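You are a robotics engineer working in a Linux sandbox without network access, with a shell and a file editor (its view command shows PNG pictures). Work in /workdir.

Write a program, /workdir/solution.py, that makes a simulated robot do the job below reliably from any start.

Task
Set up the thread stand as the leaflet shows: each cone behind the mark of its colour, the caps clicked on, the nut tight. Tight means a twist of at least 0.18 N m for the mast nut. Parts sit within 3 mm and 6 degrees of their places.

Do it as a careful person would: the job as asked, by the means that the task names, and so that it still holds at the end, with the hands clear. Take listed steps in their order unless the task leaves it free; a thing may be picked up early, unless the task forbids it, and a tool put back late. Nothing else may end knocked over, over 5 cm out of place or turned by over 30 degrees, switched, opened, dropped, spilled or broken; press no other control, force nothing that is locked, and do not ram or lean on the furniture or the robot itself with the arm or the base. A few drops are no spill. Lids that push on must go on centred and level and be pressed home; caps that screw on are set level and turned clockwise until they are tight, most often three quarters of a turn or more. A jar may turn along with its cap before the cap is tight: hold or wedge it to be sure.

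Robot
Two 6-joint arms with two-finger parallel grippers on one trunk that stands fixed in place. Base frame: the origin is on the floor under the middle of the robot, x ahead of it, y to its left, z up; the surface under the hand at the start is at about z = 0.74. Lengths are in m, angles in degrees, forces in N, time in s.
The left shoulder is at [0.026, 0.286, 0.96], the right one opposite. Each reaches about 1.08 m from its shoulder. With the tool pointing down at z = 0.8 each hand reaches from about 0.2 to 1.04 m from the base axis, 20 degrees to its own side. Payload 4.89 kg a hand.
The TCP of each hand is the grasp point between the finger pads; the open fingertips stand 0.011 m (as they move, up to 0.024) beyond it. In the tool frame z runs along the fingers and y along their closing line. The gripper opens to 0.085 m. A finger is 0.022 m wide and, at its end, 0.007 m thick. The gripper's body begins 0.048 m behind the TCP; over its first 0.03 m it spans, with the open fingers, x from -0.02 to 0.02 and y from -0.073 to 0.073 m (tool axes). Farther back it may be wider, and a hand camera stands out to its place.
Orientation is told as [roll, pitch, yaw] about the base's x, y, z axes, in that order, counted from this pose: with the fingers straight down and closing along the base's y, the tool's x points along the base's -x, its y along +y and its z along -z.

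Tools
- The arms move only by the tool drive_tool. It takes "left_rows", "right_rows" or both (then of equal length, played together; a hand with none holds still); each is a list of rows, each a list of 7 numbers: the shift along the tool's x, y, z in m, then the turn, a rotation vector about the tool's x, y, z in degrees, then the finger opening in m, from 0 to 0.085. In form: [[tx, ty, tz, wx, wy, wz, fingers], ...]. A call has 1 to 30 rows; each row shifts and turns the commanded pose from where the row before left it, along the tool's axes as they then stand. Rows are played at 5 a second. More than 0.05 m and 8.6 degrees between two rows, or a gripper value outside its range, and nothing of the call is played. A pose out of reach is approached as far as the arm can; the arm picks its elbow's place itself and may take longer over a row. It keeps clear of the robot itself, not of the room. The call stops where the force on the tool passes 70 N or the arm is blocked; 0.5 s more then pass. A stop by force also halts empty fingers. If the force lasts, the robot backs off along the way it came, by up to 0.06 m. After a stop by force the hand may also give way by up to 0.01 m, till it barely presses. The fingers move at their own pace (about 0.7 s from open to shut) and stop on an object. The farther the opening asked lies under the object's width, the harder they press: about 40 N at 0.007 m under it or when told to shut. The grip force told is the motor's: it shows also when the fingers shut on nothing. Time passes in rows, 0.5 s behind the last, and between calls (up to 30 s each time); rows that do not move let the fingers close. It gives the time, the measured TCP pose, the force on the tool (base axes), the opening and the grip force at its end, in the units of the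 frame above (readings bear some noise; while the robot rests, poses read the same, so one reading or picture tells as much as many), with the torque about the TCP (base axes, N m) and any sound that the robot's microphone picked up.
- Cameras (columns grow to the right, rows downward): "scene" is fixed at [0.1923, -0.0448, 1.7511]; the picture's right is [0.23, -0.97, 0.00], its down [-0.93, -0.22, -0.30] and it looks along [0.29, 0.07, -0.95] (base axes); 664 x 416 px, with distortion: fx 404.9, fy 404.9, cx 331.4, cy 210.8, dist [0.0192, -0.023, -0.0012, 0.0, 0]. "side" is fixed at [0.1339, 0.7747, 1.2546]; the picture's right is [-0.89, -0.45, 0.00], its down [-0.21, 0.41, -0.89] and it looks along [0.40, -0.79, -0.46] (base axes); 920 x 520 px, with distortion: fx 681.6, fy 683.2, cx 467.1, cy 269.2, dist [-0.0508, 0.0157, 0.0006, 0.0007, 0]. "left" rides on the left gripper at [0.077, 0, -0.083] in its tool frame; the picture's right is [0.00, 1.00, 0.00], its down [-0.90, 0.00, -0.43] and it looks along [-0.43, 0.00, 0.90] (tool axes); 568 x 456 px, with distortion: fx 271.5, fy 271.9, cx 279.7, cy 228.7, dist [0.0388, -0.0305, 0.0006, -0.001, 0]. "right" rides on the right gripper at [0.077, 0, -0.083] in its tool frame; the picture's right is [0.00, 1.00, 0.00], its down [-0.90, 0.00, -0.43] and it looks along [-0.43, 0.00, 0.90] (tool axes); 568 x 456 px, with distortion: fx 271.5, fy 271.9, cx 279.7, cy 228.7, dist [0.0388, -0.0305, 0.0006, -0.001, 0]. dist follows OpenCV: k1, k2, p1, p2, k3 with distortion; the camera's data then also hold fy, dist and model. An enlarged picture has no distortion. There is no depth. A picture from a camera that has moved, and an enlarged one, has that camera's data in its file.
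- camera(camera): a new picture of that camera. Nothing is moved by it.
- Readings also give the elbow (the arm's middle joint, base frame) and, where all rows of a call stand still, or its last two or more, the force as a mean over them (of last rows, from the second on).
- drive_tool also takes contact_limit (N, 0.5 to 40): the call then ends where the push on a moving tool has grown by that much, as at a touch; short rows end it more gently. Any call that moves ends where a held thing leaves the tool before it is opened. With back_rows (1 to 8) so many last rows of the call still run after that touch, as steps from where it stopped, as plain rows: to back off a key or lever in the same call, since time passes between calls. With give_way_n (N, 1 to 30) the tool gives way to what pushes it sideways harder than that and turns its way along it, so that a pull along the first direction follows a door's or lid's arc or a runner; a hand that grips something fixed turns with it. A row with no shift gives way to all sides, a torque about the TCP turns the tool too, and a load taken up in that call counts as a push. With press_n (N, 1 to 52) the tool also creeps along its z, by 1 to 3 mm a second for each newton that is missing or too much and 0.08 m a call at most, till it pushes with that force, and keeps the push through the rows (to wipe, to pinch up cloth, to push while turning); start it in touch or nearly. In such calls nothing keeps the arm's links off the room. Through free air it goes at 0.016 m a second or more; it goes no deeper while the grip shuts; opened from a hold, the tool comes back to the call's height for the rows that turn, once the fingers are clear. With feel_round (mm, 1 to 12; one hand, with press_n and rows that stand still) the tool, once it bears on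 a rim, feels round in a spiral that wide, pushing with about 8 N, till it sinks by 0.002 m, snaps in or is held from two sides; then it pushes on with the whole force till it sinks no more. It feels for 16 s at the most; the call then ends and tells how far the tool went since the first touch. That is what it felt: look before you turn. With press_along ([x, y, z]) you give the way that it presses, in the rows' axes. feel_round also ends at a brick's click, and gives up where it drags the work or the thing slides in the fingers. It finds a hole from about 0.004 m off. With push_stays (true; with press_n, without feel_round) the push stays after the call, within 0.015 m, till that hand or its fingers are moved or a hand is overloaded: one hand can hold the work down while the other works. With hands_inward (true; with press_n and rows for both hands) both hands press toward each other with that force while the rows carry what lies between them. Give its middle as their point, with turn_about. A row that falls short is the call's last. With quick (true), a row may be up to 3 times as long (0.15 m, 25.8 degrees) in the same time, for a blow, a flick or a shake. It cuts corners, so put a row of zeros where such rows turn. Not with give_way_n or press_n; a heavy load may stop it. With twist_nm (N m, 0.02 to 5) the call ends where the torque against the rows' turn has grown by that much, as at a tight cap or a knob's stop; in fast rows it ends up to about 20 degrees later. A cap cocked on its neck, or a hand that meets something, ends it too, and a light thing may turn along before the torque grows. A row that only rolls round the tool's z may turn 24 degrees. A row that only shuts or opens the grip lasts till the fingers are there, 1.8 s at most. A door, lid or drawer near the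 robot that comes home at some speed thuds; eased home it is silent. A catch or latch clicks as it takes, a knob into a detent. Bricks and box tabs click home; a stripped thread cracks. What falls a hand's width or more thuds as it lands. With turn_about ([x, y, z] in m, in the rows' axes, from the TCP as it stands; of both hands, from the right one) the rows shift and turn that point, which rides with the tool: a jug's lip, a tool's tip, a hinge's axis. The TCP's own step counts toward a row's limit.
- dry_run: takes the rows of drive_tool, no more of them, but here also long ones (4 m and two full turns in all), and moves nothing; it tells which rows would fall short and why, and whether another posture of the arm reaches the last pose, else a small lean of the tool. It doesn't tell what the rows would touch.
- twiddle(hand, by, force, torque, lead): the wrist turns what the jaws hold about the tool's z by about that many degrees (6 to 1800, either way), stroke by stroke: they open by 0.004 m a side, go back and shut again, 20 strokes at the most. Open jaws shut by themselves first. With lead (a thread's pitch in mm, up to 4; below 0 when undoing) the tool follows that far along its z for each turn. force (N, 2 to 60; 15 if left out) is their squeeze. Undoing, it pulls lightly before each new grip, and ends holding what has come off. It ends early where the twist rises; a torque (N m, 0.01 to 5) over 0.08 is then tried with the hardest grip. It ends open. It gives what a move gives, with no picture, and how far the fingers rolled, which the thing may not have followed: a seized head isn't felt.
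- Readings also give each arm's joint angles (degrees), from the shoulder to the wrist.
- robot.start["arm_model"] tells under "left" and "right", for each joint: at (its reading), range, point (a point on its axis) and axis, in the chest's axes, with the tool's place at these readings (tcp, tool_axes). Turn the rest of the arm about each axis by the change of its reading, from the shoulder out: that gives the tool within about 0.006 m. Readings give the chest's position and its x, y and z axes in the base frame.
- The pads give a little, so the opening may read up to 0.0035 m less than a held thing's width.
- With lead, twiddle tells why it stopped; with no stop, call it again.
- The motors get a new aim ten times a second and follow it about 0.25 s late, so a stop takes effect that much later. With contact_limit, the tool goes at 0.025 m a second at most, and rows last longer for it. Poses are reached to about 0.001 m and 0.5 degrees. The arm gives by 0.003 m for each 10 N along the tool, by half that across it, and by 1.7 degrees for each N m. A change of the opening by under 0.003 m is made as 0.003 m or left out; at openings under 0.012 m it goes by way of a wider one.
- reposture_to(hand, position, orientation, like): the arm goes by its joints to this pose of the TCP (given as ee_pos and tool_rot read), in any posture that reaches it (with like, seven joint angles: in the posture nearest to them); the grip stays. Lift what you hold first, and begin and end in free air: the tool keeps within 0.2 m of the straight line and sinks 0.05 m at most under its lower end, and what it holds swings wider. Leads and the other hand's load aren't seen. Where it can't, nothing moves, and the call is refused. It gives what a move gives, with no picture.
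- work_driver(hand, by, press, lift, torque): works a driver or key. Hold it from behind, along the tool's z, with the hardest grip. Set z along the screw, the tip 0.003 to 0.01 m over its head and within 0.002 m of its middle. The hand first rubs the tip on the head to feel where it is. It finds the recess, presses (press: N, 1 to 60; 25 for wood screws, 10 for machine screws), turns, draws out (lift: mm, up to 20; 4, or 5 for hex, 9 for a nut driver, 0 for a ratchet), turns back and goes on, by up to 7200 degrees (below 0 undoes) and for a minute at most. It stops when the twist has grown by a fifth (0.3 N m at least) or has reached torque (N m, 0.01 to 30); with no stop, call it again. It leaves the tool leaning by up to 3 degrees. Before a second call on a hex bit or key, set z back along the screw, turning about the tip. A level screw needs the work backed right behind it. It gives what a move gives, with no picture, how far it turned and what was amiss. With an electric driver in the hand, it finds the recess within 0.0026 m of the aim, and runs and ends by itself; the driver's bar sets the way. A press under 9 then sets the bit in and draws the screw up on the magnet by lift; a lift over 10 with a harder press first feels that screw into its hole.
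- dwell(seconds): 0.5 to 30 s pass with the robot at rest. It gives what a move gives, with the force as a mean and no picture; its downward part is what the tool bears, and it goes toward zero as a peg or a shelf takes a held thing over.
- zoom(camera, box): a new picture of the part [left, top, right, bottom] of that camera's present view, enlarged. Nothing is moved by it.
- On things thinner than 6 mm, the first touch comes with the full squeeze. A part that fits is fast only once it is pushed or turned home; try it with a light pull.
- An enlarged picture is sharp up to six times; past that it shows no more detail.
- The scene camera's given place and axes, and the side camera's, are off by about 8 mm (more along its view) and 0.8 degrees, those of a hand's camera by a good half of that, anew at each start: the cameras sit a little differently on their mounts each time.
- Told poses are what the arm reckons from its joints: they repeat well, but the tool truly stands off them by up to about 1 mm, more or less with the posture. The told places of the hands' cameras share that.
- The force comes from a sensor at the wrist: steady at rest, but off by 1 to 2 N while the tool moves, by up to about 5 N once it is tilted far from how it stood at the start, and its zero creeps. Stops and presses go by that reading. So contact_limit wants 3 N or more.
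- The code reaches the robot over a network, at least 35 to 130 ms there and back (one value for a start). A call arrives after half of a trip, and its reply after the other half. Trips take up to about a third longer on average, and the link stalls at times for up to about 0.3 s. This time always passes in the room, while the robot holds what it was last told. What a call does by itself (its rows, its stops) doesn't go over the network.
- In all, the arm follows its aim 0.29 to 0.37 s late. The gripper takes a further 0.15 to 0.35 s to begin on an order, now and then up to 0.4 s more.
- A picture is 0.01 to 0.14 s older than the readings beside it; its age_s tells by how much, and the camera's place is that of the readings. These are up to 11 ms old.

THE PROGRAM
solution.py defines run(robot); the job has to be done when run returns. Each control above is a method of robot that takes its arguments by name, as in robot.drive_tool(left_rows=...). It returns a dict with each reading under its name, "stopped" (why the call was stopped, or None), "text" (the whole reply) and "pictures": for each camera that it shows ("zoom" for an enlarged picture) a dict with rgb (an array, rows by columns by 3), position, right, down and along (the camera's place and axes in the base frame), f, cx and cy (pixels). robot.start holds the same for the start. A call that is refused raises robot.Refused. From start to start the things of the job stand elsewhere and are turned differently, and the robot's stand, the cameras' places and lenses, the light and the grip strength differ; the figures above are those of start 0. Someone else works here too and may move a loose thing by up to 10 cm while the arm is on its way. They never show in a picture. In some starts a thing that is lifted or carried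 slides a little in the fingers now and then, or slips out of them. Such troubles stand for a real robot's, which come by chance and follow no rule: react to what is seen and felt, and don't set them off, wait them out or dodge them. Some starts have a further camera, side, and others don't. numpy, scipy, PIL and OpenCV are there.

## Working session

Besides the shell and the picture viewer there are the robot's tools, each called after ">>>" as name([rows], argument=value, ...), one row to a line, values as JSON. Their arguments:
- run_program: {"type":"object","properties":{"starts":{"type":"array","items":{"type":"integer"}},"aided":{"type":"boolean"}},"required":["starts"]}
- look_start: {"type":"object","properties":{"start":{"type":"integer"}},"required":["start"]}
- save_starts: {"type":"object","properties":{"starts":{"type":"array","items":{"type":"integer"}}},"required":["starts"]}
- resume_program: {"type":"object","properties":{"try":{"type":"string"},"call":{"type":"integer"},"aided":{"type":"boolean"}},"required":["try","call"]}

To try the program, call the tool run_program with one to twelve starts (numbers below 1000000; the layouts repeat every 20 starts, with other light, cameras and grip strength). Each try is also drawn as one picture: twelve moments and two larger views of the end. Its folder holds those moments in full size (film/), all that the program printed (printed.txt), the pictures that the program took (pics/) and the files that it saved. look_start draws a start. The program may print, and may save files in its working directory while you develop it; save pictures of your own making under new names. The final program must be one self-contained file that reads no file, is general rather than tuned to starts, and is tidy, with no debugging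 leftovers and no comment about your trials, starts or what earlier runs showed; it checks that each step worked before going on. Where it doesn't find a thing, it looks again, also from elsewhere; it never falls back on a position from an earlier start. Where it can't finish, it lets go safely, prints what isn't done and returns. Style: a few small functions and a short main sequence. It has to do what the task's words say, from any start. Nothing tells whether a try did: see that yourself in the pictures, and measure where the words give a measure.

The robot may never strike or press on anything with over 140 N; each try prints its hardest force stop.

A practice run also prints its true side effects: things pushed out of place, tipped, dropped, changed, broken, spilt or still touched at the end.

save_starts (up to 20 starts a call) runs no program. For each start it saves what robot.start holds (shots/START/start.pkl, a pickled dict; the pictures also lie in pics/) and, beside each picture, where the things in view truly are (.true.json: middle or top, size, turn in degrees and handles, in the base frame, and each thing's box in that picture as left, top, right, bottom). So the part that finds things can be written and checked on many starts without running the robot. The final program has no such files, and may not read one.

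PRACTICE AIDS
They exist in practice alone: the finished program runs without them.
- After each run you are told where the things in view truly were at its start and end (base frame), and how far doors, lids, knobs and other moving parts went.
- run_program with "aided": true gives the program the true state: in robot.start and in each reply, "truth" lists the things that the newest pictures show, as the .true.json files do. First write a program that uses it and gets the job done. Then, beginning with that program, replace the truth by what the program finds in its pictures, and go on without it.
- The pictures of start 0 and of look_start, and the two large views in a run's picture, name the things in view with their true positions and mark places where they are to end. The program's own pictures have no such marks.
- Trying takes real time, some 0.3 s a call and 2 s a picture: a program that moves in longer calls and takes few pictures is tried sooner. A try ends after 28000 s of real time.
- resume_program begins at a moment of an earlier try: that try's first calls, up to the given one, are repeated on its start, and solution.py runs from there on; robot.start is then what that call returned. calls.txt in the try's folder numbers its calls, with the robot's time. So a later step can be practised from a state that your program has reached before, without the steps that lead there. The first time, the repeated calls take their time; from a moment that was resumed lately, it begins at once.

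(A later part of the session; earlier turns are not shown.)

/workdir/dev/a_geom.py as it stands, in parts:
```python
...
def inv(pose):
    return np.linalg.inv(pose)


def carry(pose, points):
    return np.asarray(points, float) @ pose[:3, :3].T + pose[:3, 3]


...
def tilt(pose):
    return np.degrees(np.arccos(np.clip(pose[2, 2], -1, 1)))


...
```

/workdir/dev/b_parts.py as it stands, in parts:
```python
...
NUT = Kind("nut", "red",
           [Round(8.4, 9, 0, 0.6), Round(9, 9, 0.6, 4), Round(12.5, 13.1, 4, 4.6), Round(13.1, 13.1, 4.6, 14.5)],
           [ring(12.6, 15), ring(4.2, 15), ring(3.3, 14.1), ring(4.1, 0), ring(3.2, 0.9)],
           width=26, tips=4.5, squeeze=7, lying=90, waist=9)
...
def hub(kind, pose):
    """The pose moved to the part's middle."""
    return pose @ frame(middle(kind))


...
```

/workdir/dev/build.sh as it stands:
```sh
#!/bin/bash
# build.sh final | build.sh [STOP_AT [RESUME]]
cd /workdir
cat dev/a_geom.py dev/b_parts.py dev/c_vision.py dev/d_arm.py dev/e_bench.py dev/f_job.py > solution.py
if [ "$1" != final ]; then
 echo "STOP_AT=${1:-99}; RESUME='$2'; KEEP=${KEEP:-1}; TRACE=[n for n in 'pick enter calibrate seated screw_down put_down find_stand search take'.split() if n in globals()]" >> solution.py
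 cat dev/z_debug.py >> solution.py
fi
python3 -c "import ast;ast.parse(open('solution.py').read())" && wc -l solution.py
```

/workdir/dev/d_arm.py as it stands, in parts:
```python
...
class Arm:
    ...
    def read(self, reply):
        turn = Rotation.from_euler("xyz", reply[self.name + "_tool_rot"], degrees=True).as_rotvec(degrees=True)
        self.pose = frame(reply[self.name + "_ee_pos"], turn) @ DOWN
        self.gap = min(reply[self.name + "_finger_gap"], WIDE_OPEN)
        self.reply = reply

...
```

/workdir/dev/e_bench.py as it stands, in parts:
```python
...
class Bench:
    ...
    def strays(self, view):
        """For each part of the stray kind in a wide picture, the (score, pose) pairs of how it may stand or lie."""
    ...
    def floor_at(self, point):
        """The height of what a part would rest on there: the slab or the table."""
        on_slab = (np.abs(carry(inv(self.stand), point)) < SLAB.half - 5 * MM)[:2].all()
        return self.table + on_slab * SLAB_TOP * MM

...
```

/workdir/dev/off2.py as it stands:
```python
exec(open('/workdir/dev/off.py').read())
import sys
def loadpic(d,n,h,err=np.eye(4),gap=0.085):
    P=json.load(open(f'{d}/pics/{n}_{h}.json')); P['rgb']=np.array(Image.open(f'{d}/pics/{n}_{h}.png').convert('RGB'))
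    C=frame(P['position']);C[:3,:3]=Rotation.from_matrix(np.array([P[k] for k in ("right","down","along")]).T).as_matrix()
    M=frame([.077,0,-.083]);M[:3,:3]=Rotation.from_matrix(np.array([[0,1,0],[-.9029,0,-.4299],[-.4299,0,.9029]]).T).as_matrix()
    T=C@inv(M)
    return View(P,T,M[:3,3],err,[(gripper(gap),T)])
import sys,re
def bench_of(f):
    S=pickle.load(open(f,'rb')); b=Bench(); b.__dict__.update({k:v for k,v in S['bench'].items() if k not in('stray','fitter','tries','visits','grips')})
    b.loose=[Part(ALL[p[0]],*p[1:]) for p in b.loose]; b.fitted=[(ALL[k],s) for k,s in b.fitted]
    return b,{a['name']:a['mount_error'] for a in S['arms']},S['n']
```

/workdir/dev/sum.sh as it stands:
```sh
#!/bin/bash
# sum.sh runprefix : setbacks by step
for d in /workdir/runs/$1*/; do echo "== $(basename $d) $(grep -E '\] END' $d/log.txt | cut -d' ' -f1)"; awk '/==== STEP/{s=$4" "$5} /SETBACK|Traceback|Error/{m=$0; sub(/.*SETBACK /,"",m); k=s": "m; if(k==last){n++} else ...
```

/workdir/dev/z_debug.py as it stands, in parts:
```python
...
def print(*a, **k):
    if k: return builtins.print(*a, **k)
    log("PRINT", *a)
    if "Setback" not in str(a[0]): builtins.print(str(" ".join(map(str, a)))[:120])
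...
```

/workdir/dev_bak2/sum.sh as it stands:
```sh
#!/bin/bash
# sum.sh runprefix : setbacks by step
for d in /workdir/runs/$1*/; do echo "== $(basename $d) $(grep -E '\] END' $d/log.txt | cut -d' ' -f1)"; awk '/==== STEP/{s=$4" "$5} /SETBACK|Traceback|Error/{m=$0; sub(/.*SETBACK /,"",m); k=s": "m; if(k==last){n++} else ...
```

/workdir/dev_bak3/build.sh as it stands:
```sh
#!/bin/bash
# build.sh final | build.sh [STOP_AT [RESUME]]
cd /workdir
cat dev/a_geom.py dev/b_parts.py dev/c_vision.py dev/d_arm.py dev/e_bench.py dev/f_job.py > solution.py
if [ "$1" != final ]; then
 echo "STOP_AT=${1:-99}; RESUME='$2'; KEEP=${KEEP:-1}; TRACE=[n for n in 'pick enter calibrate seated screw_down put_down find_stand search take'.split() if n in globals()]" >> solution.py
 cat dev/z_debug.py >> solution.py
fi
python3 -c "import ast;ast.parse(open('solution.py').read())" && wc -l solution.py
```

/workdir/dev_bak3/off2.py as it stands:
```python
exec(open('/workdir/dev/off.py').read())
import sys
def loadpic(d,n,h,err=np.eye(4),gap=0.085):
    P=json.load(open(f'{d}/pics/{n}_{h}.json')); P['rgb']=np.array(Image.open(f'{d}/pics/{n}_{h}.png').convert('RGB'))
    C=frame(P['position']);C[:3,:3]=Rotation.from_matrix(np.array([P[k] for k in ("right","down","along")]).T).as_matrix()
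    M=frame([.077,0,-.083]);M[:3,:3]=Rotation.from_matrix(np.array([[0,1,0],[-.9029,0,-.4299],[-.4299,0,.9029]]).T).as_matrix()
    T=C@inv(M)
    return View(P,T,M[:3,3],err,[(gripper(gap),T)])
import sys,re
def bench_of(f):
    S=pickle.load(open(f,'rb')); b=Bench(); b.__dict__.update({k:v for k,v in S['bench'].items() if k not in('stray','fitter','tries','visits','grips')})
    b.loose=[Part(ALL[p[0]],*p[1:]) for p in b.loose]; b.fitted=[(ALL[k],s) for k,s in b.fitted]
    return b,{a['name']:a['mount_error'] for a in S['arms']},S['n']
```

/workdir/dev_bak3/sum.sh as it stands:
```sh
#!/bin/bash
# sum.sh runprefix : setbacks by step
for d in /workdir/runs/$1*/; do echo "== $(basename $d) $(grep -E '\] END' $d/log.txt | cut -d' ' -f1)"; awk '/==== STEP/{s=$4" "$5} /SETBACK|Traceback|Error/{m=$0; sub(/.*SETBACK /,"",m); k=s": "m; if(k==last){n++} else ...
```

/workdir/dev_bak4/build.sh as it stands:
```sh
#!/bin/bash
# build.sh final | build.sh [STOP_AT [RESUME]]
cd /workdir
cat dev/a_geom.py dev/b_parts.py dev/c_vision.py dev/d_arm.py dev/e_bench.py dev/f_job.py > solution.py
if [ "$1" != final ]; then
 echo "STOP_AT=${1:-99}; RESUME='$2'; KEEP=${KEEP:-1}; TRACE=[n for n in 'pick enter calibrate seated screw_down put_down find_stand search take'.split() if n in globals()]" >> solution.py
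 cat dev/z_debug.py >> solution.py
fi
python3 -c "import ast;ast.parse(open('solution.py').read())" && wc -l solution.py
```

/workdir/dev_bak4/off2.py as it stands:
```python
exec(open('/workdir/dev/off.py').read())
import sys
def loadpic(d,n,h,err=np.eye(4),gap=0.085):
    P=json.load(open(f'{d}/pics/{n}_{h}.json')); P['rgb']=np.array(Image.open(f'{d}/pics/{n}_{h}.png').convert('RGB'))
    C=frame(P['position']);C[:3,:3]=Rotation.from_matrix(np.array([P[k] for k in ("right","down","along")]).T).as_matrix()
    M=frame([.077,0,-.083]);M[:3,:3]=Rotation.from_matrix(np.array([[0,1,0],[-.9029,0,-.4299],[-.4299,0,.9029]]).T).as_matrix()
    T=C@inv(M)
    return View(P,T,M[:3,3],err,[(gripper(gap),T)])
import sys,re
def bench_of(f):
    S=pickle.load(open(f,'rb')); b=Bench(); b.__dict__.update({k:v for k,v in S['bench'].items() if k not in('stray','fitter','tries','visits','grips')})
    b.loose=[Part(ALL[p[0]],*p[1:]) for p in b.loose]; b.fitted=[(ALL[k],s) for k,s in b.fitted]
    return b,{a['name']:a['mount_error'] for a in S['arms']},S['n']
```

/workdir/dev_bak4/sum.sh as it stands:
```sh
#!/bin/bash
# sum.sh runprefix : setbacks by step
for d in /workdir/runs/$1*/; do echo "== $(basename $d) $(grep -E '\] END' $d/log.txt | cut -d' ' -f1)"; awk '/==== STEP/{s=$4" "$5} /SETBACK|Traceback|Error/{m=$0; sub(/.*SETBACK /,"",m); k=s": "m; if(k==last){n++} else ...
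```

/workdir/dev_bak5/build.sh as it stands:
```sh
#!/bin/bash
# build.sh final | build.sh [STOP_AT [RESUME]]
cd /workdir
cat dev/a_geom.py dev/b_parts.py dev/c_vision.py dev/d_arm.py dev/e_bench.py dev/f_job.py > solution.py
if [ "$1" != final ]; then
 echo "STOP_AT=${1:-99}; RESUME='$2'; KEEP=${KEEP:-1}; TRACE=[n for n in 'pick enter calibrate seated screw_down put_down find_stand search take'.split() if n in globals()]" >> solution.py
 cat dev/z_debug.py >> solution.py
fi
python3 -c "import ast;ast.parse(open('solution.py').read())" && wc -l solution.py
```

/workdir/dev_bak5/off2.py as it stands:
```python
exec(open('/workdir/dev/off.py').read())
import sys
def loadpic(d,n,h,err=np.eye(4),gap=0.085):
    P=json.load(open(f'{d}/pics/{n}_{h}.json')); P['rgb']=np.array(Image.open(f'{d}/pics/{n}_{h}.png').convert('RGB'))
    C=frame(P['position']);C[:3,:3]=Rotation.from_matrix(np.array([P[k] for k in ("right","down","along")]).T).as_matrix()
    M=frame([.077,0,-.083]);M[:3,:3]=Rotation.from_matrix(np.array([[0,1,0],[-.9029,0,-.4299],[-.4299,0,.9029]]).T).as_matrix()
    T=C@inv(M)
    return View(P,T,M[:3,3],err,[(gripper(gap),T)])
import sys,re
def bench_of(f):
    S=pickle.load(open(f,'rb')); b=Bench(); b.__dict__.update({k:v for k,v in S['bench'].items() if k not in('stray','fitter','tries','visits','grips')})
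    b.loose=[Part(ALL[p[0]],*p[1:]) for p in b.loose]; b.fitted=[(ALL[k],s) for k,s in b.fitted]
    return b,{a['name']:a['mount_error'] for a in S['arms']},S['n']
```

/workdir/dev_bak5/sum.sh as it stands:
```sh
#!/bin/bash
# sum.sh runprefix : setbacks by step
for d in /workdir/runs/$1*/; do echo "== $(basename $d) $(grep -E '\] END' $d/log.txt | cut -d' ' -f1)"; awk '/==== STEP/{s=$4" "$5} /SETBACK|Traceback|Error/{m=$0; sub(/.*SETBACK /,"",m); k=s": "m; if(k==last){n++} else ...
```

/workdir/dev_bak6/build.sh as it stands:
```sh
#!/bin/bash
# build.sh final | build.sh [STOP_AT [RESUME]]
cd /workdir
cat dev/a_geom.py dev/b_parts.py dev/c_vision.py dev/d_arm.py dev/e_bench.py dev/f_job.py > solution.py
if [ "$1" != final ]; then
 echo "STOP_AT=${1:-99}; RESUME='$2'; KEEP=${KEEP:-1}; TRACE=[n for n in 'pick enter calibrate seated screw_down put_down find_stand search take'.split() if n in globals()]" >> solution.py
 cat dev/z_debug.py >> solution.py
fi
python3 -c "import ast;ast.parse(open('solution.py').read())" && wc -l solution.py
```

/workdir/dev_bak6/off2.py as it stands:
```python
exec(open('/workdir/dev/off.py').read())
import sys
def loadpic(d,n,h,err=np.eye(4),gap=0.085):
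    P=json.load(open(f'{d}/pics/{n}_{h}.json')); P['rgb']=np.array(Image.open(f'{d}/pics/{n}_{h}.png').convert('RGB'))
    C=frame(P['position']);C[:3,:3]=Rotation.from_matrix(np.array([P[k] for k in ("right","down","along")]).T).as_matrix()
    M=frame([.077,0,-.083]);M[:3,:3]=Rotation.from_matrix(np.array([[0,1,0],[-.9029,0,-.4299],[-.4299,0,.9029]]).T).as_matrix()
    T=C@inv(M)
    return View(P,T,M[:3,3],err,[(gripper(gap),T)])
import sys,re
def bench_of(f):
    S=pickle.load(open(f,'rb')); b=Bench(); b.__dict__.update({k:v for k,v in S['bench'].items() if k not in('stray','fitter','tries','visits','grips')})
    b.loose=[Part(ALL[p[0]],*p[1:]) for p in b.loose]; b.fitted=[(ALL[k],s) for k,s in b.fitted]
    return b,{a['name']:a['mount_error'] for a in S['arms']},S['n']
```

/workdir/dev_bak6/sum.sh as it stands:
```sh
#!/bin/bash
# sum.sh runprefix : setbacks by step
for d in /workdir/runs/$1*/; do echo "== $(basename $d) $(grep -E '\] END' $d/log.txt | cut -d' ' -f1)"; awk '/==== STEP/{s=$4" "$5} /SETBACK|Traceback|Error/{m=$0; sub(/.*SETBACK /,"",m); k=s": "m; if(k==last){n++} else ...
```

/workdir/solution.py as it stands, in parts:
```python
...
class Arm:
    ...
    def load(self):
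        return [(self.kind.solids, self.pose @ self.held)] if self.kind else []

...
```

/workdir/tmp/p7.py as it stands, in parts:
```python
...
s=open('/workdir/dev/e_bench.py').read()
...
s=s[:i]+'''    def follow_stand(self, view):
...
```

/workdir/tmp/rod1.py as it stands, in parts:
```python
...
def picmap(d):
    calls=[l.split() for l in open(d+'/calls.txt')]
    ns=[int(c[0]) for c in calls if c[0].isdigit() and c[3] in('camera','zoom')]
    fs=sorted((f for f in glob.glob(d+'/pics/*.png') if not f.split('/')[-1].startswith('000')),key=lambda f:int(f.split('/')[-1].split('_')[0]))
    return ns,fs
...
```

```bash
cd /workdir; N=14 dev/sum.sh 044; sed -n '/DROP nut/,$p' runs/044_start145/log.txt | grep -E "DROP|STEP|measured|grip |SETBACK" | sed 's/  */ /g' | cut -c1-150 | head -24
```

```text
== 044_start145 [1158|2113s]
  [427|798s] 14 cap: no cap where it seemed to be
  [675|1365s] 19 nut: a cap is in the way
  [678|1370s] 19 nut: no cap where it seemed to be
  [715|1431s] 19 nut: the right hand can't get at the nut
  [752|1485s] 19 nut: the left hand can't get at the nut
  [791|1543s] 19 nut: a cap is in the way
  [794|1549s] 19 nut: no cap where it seemed to be
  [837|1610s] 19 nut: the left hand can't get at the nut
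  [878|1667s] 19 nut: the right hand can't get at the nut
  [915|1725s] 19 nut: the left hand can't get at the nut
  [951|1781s] 19 nut: the right hand can't get at the nut
  [991|1858s] 19 nut: it is not clear how the nut lies
  [1028|1918s] 19 nut: the right hand can't get at the nut
  [1070|1977s] 19 nut: the left hand can't get at the nut
== 044_start159 [890|2121s]
  [215|350s] 6 holder: no holder where it seemed to be
  [409|631s] 12 cap: the cap missed the pin
  [496|830s] 13 cap: the cap missed the pin
  [584|1035s] 14 cap: the cap missed the pin
  [601|1091s] 15 cap: no cap where it seemed to be
[639|1309s] DROP nut (480.2,47.4,982.9|[ -0.5 -179.8 -0.2])
[642|1313s] ==== STEP 19 nut try 1 loose: cap56,9L cap53,-6L rac55,-22
[672|1363s] measured nut 15 hub [473.4 24.4 753.1] tilt 69.8 head -113.2 
[675|1365s] SETBACK a cap is in the way
[678|1370s] SETBACK no cap where it seemed to be
[680|1372s] ==== STEP 19 nut try 2 loose: cap56,9L rac55,-22 nut48,3L
[710|1428s] measured nut 15 hub [473.8 18.3 752.9] tilt 70.4 head 129.1 
[715|1431s] SETBACK the right hand can't get at the nut
[719|1436s] ==== STEP 19 nut try 3 loose: cap56,9L rac55,-22 nut48,1L
[747|1483s] measured nut 15 hub [474.6 19.2 753.4] tilt 86.2 head 143.1 
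[752|1485s] SETBACK the left hand can't get at the nut
[754|1486s] ==== STEP 19 nut try 4 loose: cap56,9L rac55,-22 nut48,1L
[783|1535s] measured nut 15 hub [474.5 19.5 753.5] tilt 67.3 head 155.6 
[784|1536s] grip [-24.36 -40. 0.04] crowd 609 1.4s
[786|1541s] measured nut 5 hub [478.1 21.5 756.8] tilt 66.2 head -124.7 
[791|1543s] SETBACK a cap is in the way
[794|1549s] SETBACK no cap where it seemed to be
[796|1550s] ==== STEP 19 nut try 5 loose: rac55,-22 nut48,2L
[827|1606s] measured nut 15 hub [469.8 21.7 755.4] tilt 114.2 head -82.0 
[837|1610s] SETBACK the left hand can't get at the nut
[841|1615s] ==== STEP 19 nut try 6 loose: rac55,-22 nut47,3L
[868|1664s] measured nut 15 hub [473.2 23.9 753.5] tilt 69.8 head -116.0 
[878|1667s] SETBACK the right hand can't get at the nut
[880|1669s] ==== STEP 19 nut try 7 loose: rac55,-22 nut48,3L
```

```bash
cd /workdir; cat > tmp/g4.py <<'E'
exec(open('/workdir/tmp/rod1.py').read().split("def rodviews")[0])
d='/workdir/runs/044_start145'; ns,fs=picmap(d); M=dict(zip(ns,fs))
ims=[Image.open(M[709]).convert('RGB'),Image.open(d+'/f710nut.jpg').convert('RGB'),Image.open(d+'/f786nut.jpg').convert('RGB')]
sh=Image.new('RGB',(1500,410))
for i,im in enumerate(ims): im.thumbnail((500,410)); sh.paste(im,(500*i,0))
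sh.save('/workdir/tmp/s.png')
b,errs,n=bench_of(d+'/state19_2.pkl'); b.stray=NUT
for n in ns:
    k,h=M[n].split('/')[-1][:-4].split('_')[:2]
    if 680<n<=709 and h in errs:
        v=loadpic(d,k,h,errs[h]); print(n,[[(round(float(s),2),np.int32(carry(inv(b.stand),hub(NUT,p)[:3,3])*1000).tolist(),round(tilt(p))) for s,p in l[:2]] for l in b.strays(v)])
E
python3 tmp/g4.py;  grep -E "^\[710\|" runs/044_start145/log.txt | grep -E "hyp" | awk '{print $3,$5}' | sort -r | head -6 | tr '\n' ';'
```

```text
684 []
686 []
688 []
690 []
692 [[(0.93, [16, -38, 14], 108), (0.93, [19, -37, 12], 70)]]
697 [[(0.93, [12, -37, 12], 90), (0.92, [16, -39, 12], 90)]]
699 [[(0.95, [15, -40, 12], 90), (0.94, [12, -41, 12], 90)]]
701 []
703 []
705 [[(0.94, [19, -36, 6], 180), (0.93, [17, -38, 14], 108)]]
709 [[(0.97, [18, -35, 6], 180), (0.95, [18, -36, 6], 0)]]
0.70 70;0.64 72;0.62 112;0.61 87;0.61 70;0.61 112;
```

View /workdir/tmp/s.png

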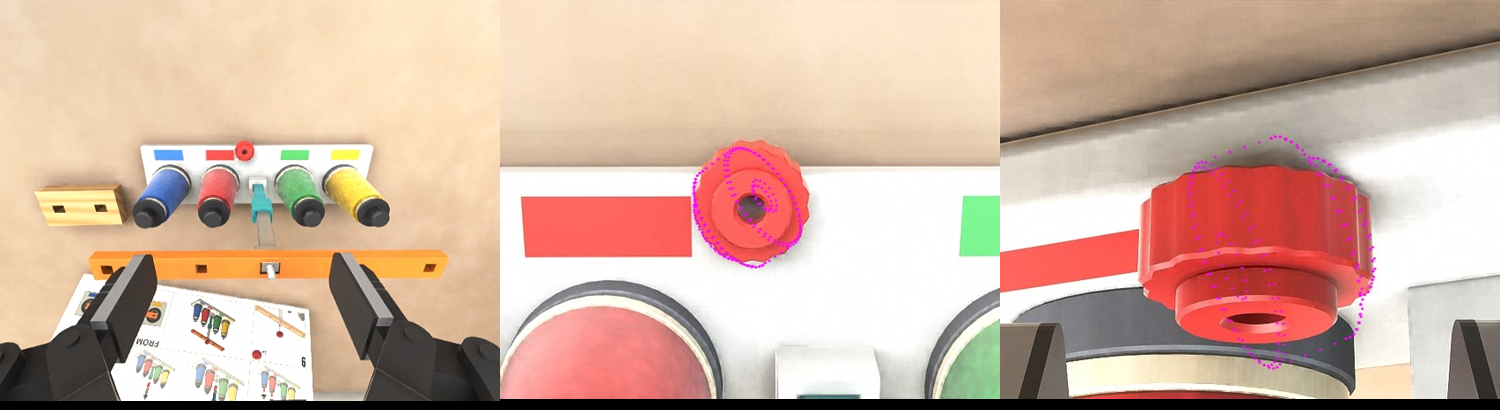

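```bash
cd /workdir; sed -i 's/< SLAB.half - 5 \* MM)\[:2\]/< SLAB.half)[:2]/' dev/e_bench.py; grep -n "on_slab =" dev/e_bench.py; KEEP=0 dev/build.sh 99 /workdir/runs/044_start145/state19_1.pkl; sed -i 's/> 2700:/> 1000:/' solution.py; python3 -c "
import pickle;print(pickle.load(open('runs/044_start145/state19_1.pkl','rb'))['n'])"
```

```text
111:        on_slab = (np.abs(carry(inv(self.stand), point)) < SLAB.half)[:2].all()
1918 solution.py
642
```

>>> resume_program(try="044_start145", call=642)

```text
start 145: the program ran to its end; ended at 1296 s after 98 calls; force stops 0; side effects: ts bar is still touched; ts nut is still touched; picture: runs/045_start145/film.png
truly, at the start (base frame, m): thread stand base middle [0.508, 0.04, 0.801], turned -90.0 degrees; cone cushion middle [0.642, 0.07, 0.744], turned 2.0 degrees; cone holder middle [0.352, 0.218, 0.758], turned -21.0 degrees; thread cone middle [0.624, 0.202, 0.782], turned -76.0 degrees; cone cushion middle [0.417, 0.134, 0.744], turned 91.0 degrees; cone holder middle [0.416, 0.029, 0.758], turned -149.0 degrees; thread cone middle [0.542, 0.254, 0.782], turned -92.0 degrees; cone cushion middle [0.629, -0.034, 0.744], turned -102.0 degrees; cone holder middle [0.396, 0.326, 0.758], turned -79.0 degrees; thread cone middle [0.651, 0.318, 0.782], turned -99.0 degrees; cone cushion middle [0.416, -0.089, 0.744], turned 100.0 degrees; cone holder middle [0.497, 0.439, 0.758], turned 5.0 degrees; thread cone middle [0.552, 0.333, 0.782], turned -90.0 degrees; mast foot middle [0.552, -0.188, 0.795], turned -89.0 degrees; mast rod middle [0.553, -0.248, 0.802], turned -89.0 degrees; thread guide bar middle [0.355, 0.034, 0.745], turned -90.0 degrees
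truly, at the end (base frame, m): thread stand base middle [0.508, 0.039, 0.801], turned -90.0 degrees; cone cushion middle [0.516, 0.092, 0.758], turned 163.0 degrees; cone holder middle [0.516, -0.013, 0.781], turned 66.0 degrees; thread cone middle [0.517, 0.162, 0.805], turned -166.0 degrees; cone cushion middle [0.517, 0.161, 0.758], turned 0.0 degrees; cone holder middle [0.517, 0.092, 0.781], turned 115.0 degrees; thread cone middle [0.517, 0.092, 0.805], turned 165.0 degrees; cone cushion middle [0.516, -0.013, 0.758], turned -26.0 degrees; cone holder middle [0.516, -0.082, 0.781], turned 15.0 degrees; thread cone middle [0.517, -0.014, 0.805], turned -11.0 degrees; cone cushion middle [0.516, -0.083, 0.758], turned -165.0 degrees; cone holder middle [0.517, 0.161, 0.781], turned -84.0 degrees; thread cone middle [0.517, -0.082, 0.805], turned -1.0 degrees; mast foot middle [0.516, 0.039, 0.805], turned -91.0 degrees; mast rod middle [0.516, 0.039, 0.892], turned -93.0 degrees; thread guide bar middle [0.516, 0.039, 0.933], turned 91.0 degrees
```

```bash
cd /workdir; grep -E "STEP|measured|grip |SETBACK|> |TIME CAP|END" runs/045_start145/log.txt | sed 's/  */ /g' | cut -c1-120 | head -34; grep -c twist_nm runs/045_start145/log.txt
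```

```text
[642|790s] ==== STEP 19 nut try 0 loose: cap56,9L cap53,-6L rac55,-22
[642|790s] > take nut
[642|790s] SETBACK no nut was found
[644|792s] ==== STEP 19 nut try 1 loose: cap56,9L cap53,-6L rac55,-22
[644|792s] > search nut
[670|826s] > take nut
[670|826s] > pick left nut nut
[673|835s] measured nut 15 hub [468.9 20.7 761.1] tilt 0.0 head 171.7 
[674|838s] grip [-13.3 -40. 0.04] crowd 149 3.2s
[676|842s] measured nut 5 hub [467.2 21.9 762.3] tilt 179.9 head -125.0 
[677|845s] grip [-13.2 -40. 0.04] crowd 177 2.6s
[679|847s] measured nut 2 hub [467.1 22.1 762.4] tilt 179.8 head -175.8 
[682|853s] > put_down left 
[691|871s] > take nut
[691|871s] > pick left nut nut
[694|879s] measured nut 15 hub [455.6 391.3 752.8] tilt 87.8 head 75.0 
[695|880s] grip [-104.98 -40. 0.04] crowd 0 1.0s
[698|884s] measured nut 2 hub [455.5 391.7 754. ] tilt 88.5 head 74.5 
[701|886s] > put_down left 
[709|899s] > take nut
[709|899s] > pick left nut nut
[712|906s] measured nut 15 hub [456.3 389.5 747.1] tilt 0.0 head -163.2 
[713|907s] grip [0.2 0. 0.04] crowd 0 1.4s
[715|910s] measured nut 4 hub [456.5 389.8 747.1] tilt 0.0 head 142.6 
[718|913s] > enter left nut
[727|932s] > screw_down left right nut
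[741|1003s] TIME CAP
[742|1003s] TIME CAP
[742|1003s] END
2
```

```bash
cd /workdir; dev/build.sh final; rm -rf dev_bak7; cp -r dev dev_bak7; cp solution.py final_candidate.py; awk 'length>120{print FILENAME": "FNR": "length}' solution.py; python3 -m pyflakes solution.py 2>/dev/null; grep -n -E "open\(|pickle|truth|log\(|DEV|print\(" solution.py; python3 - <<'E'
import ast,re
s=open('/workdir/solution.py').read(); t=ast.parse(s)
names=[n.name for n in ast.walk(t) if isinstance(n,(ast.FunctionDef,ast.ClassDef))]
for n in t.body:
    if isinstance(n,ast.Assign): names+=[x.id for tg in n.targets for x in ast.walk(tg) if isinstance(x,ast.Name)]
print('unused:',[n for n in names if len(re.findall(r'\b'+n+r'\b',s))<2 and not n.startswith('__')])
exec(compile(s,'s','exec'),{})
E
sed -n 1,22p solution.py
```

```text
1785 solution.py
381:        log = np.log(cv2.GaussianBlur(np.float32(self.rgb), (0, 0), 0.8) + 8)
1765:            print("Setback:", setback)
1785:    print("; ".join(undone + bench.doubtful) or "The thread stand is set up.")
unused: ['run']
"""Sets up the thread stand: cushions, holders, cones and caps on the pins, then mast foot, rod, guide bar and nut.

The hand cameras survey the table and are calibrated on the stand. Each part is found by its colour, measured by its
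edges, gripped, measured again in the fingers, led onto its mate by touch and then looked at in its place. After a
setback the table is searched again, and a part that has tumbled is stood up before it is fitted.
"""
import contextlib
import itertools
from collections import namedtuple
from functools import cached_property, lru_cache
from typing import NamedTuple

import cv2
import numpy as np
from scipy.optimize import least_squares
from scipy.spatial.transform import Rotation

MM = 0.001
UP = np.array([0.0, 0.0, 1.0])


# ---------------------------------------------------------------- frames
```

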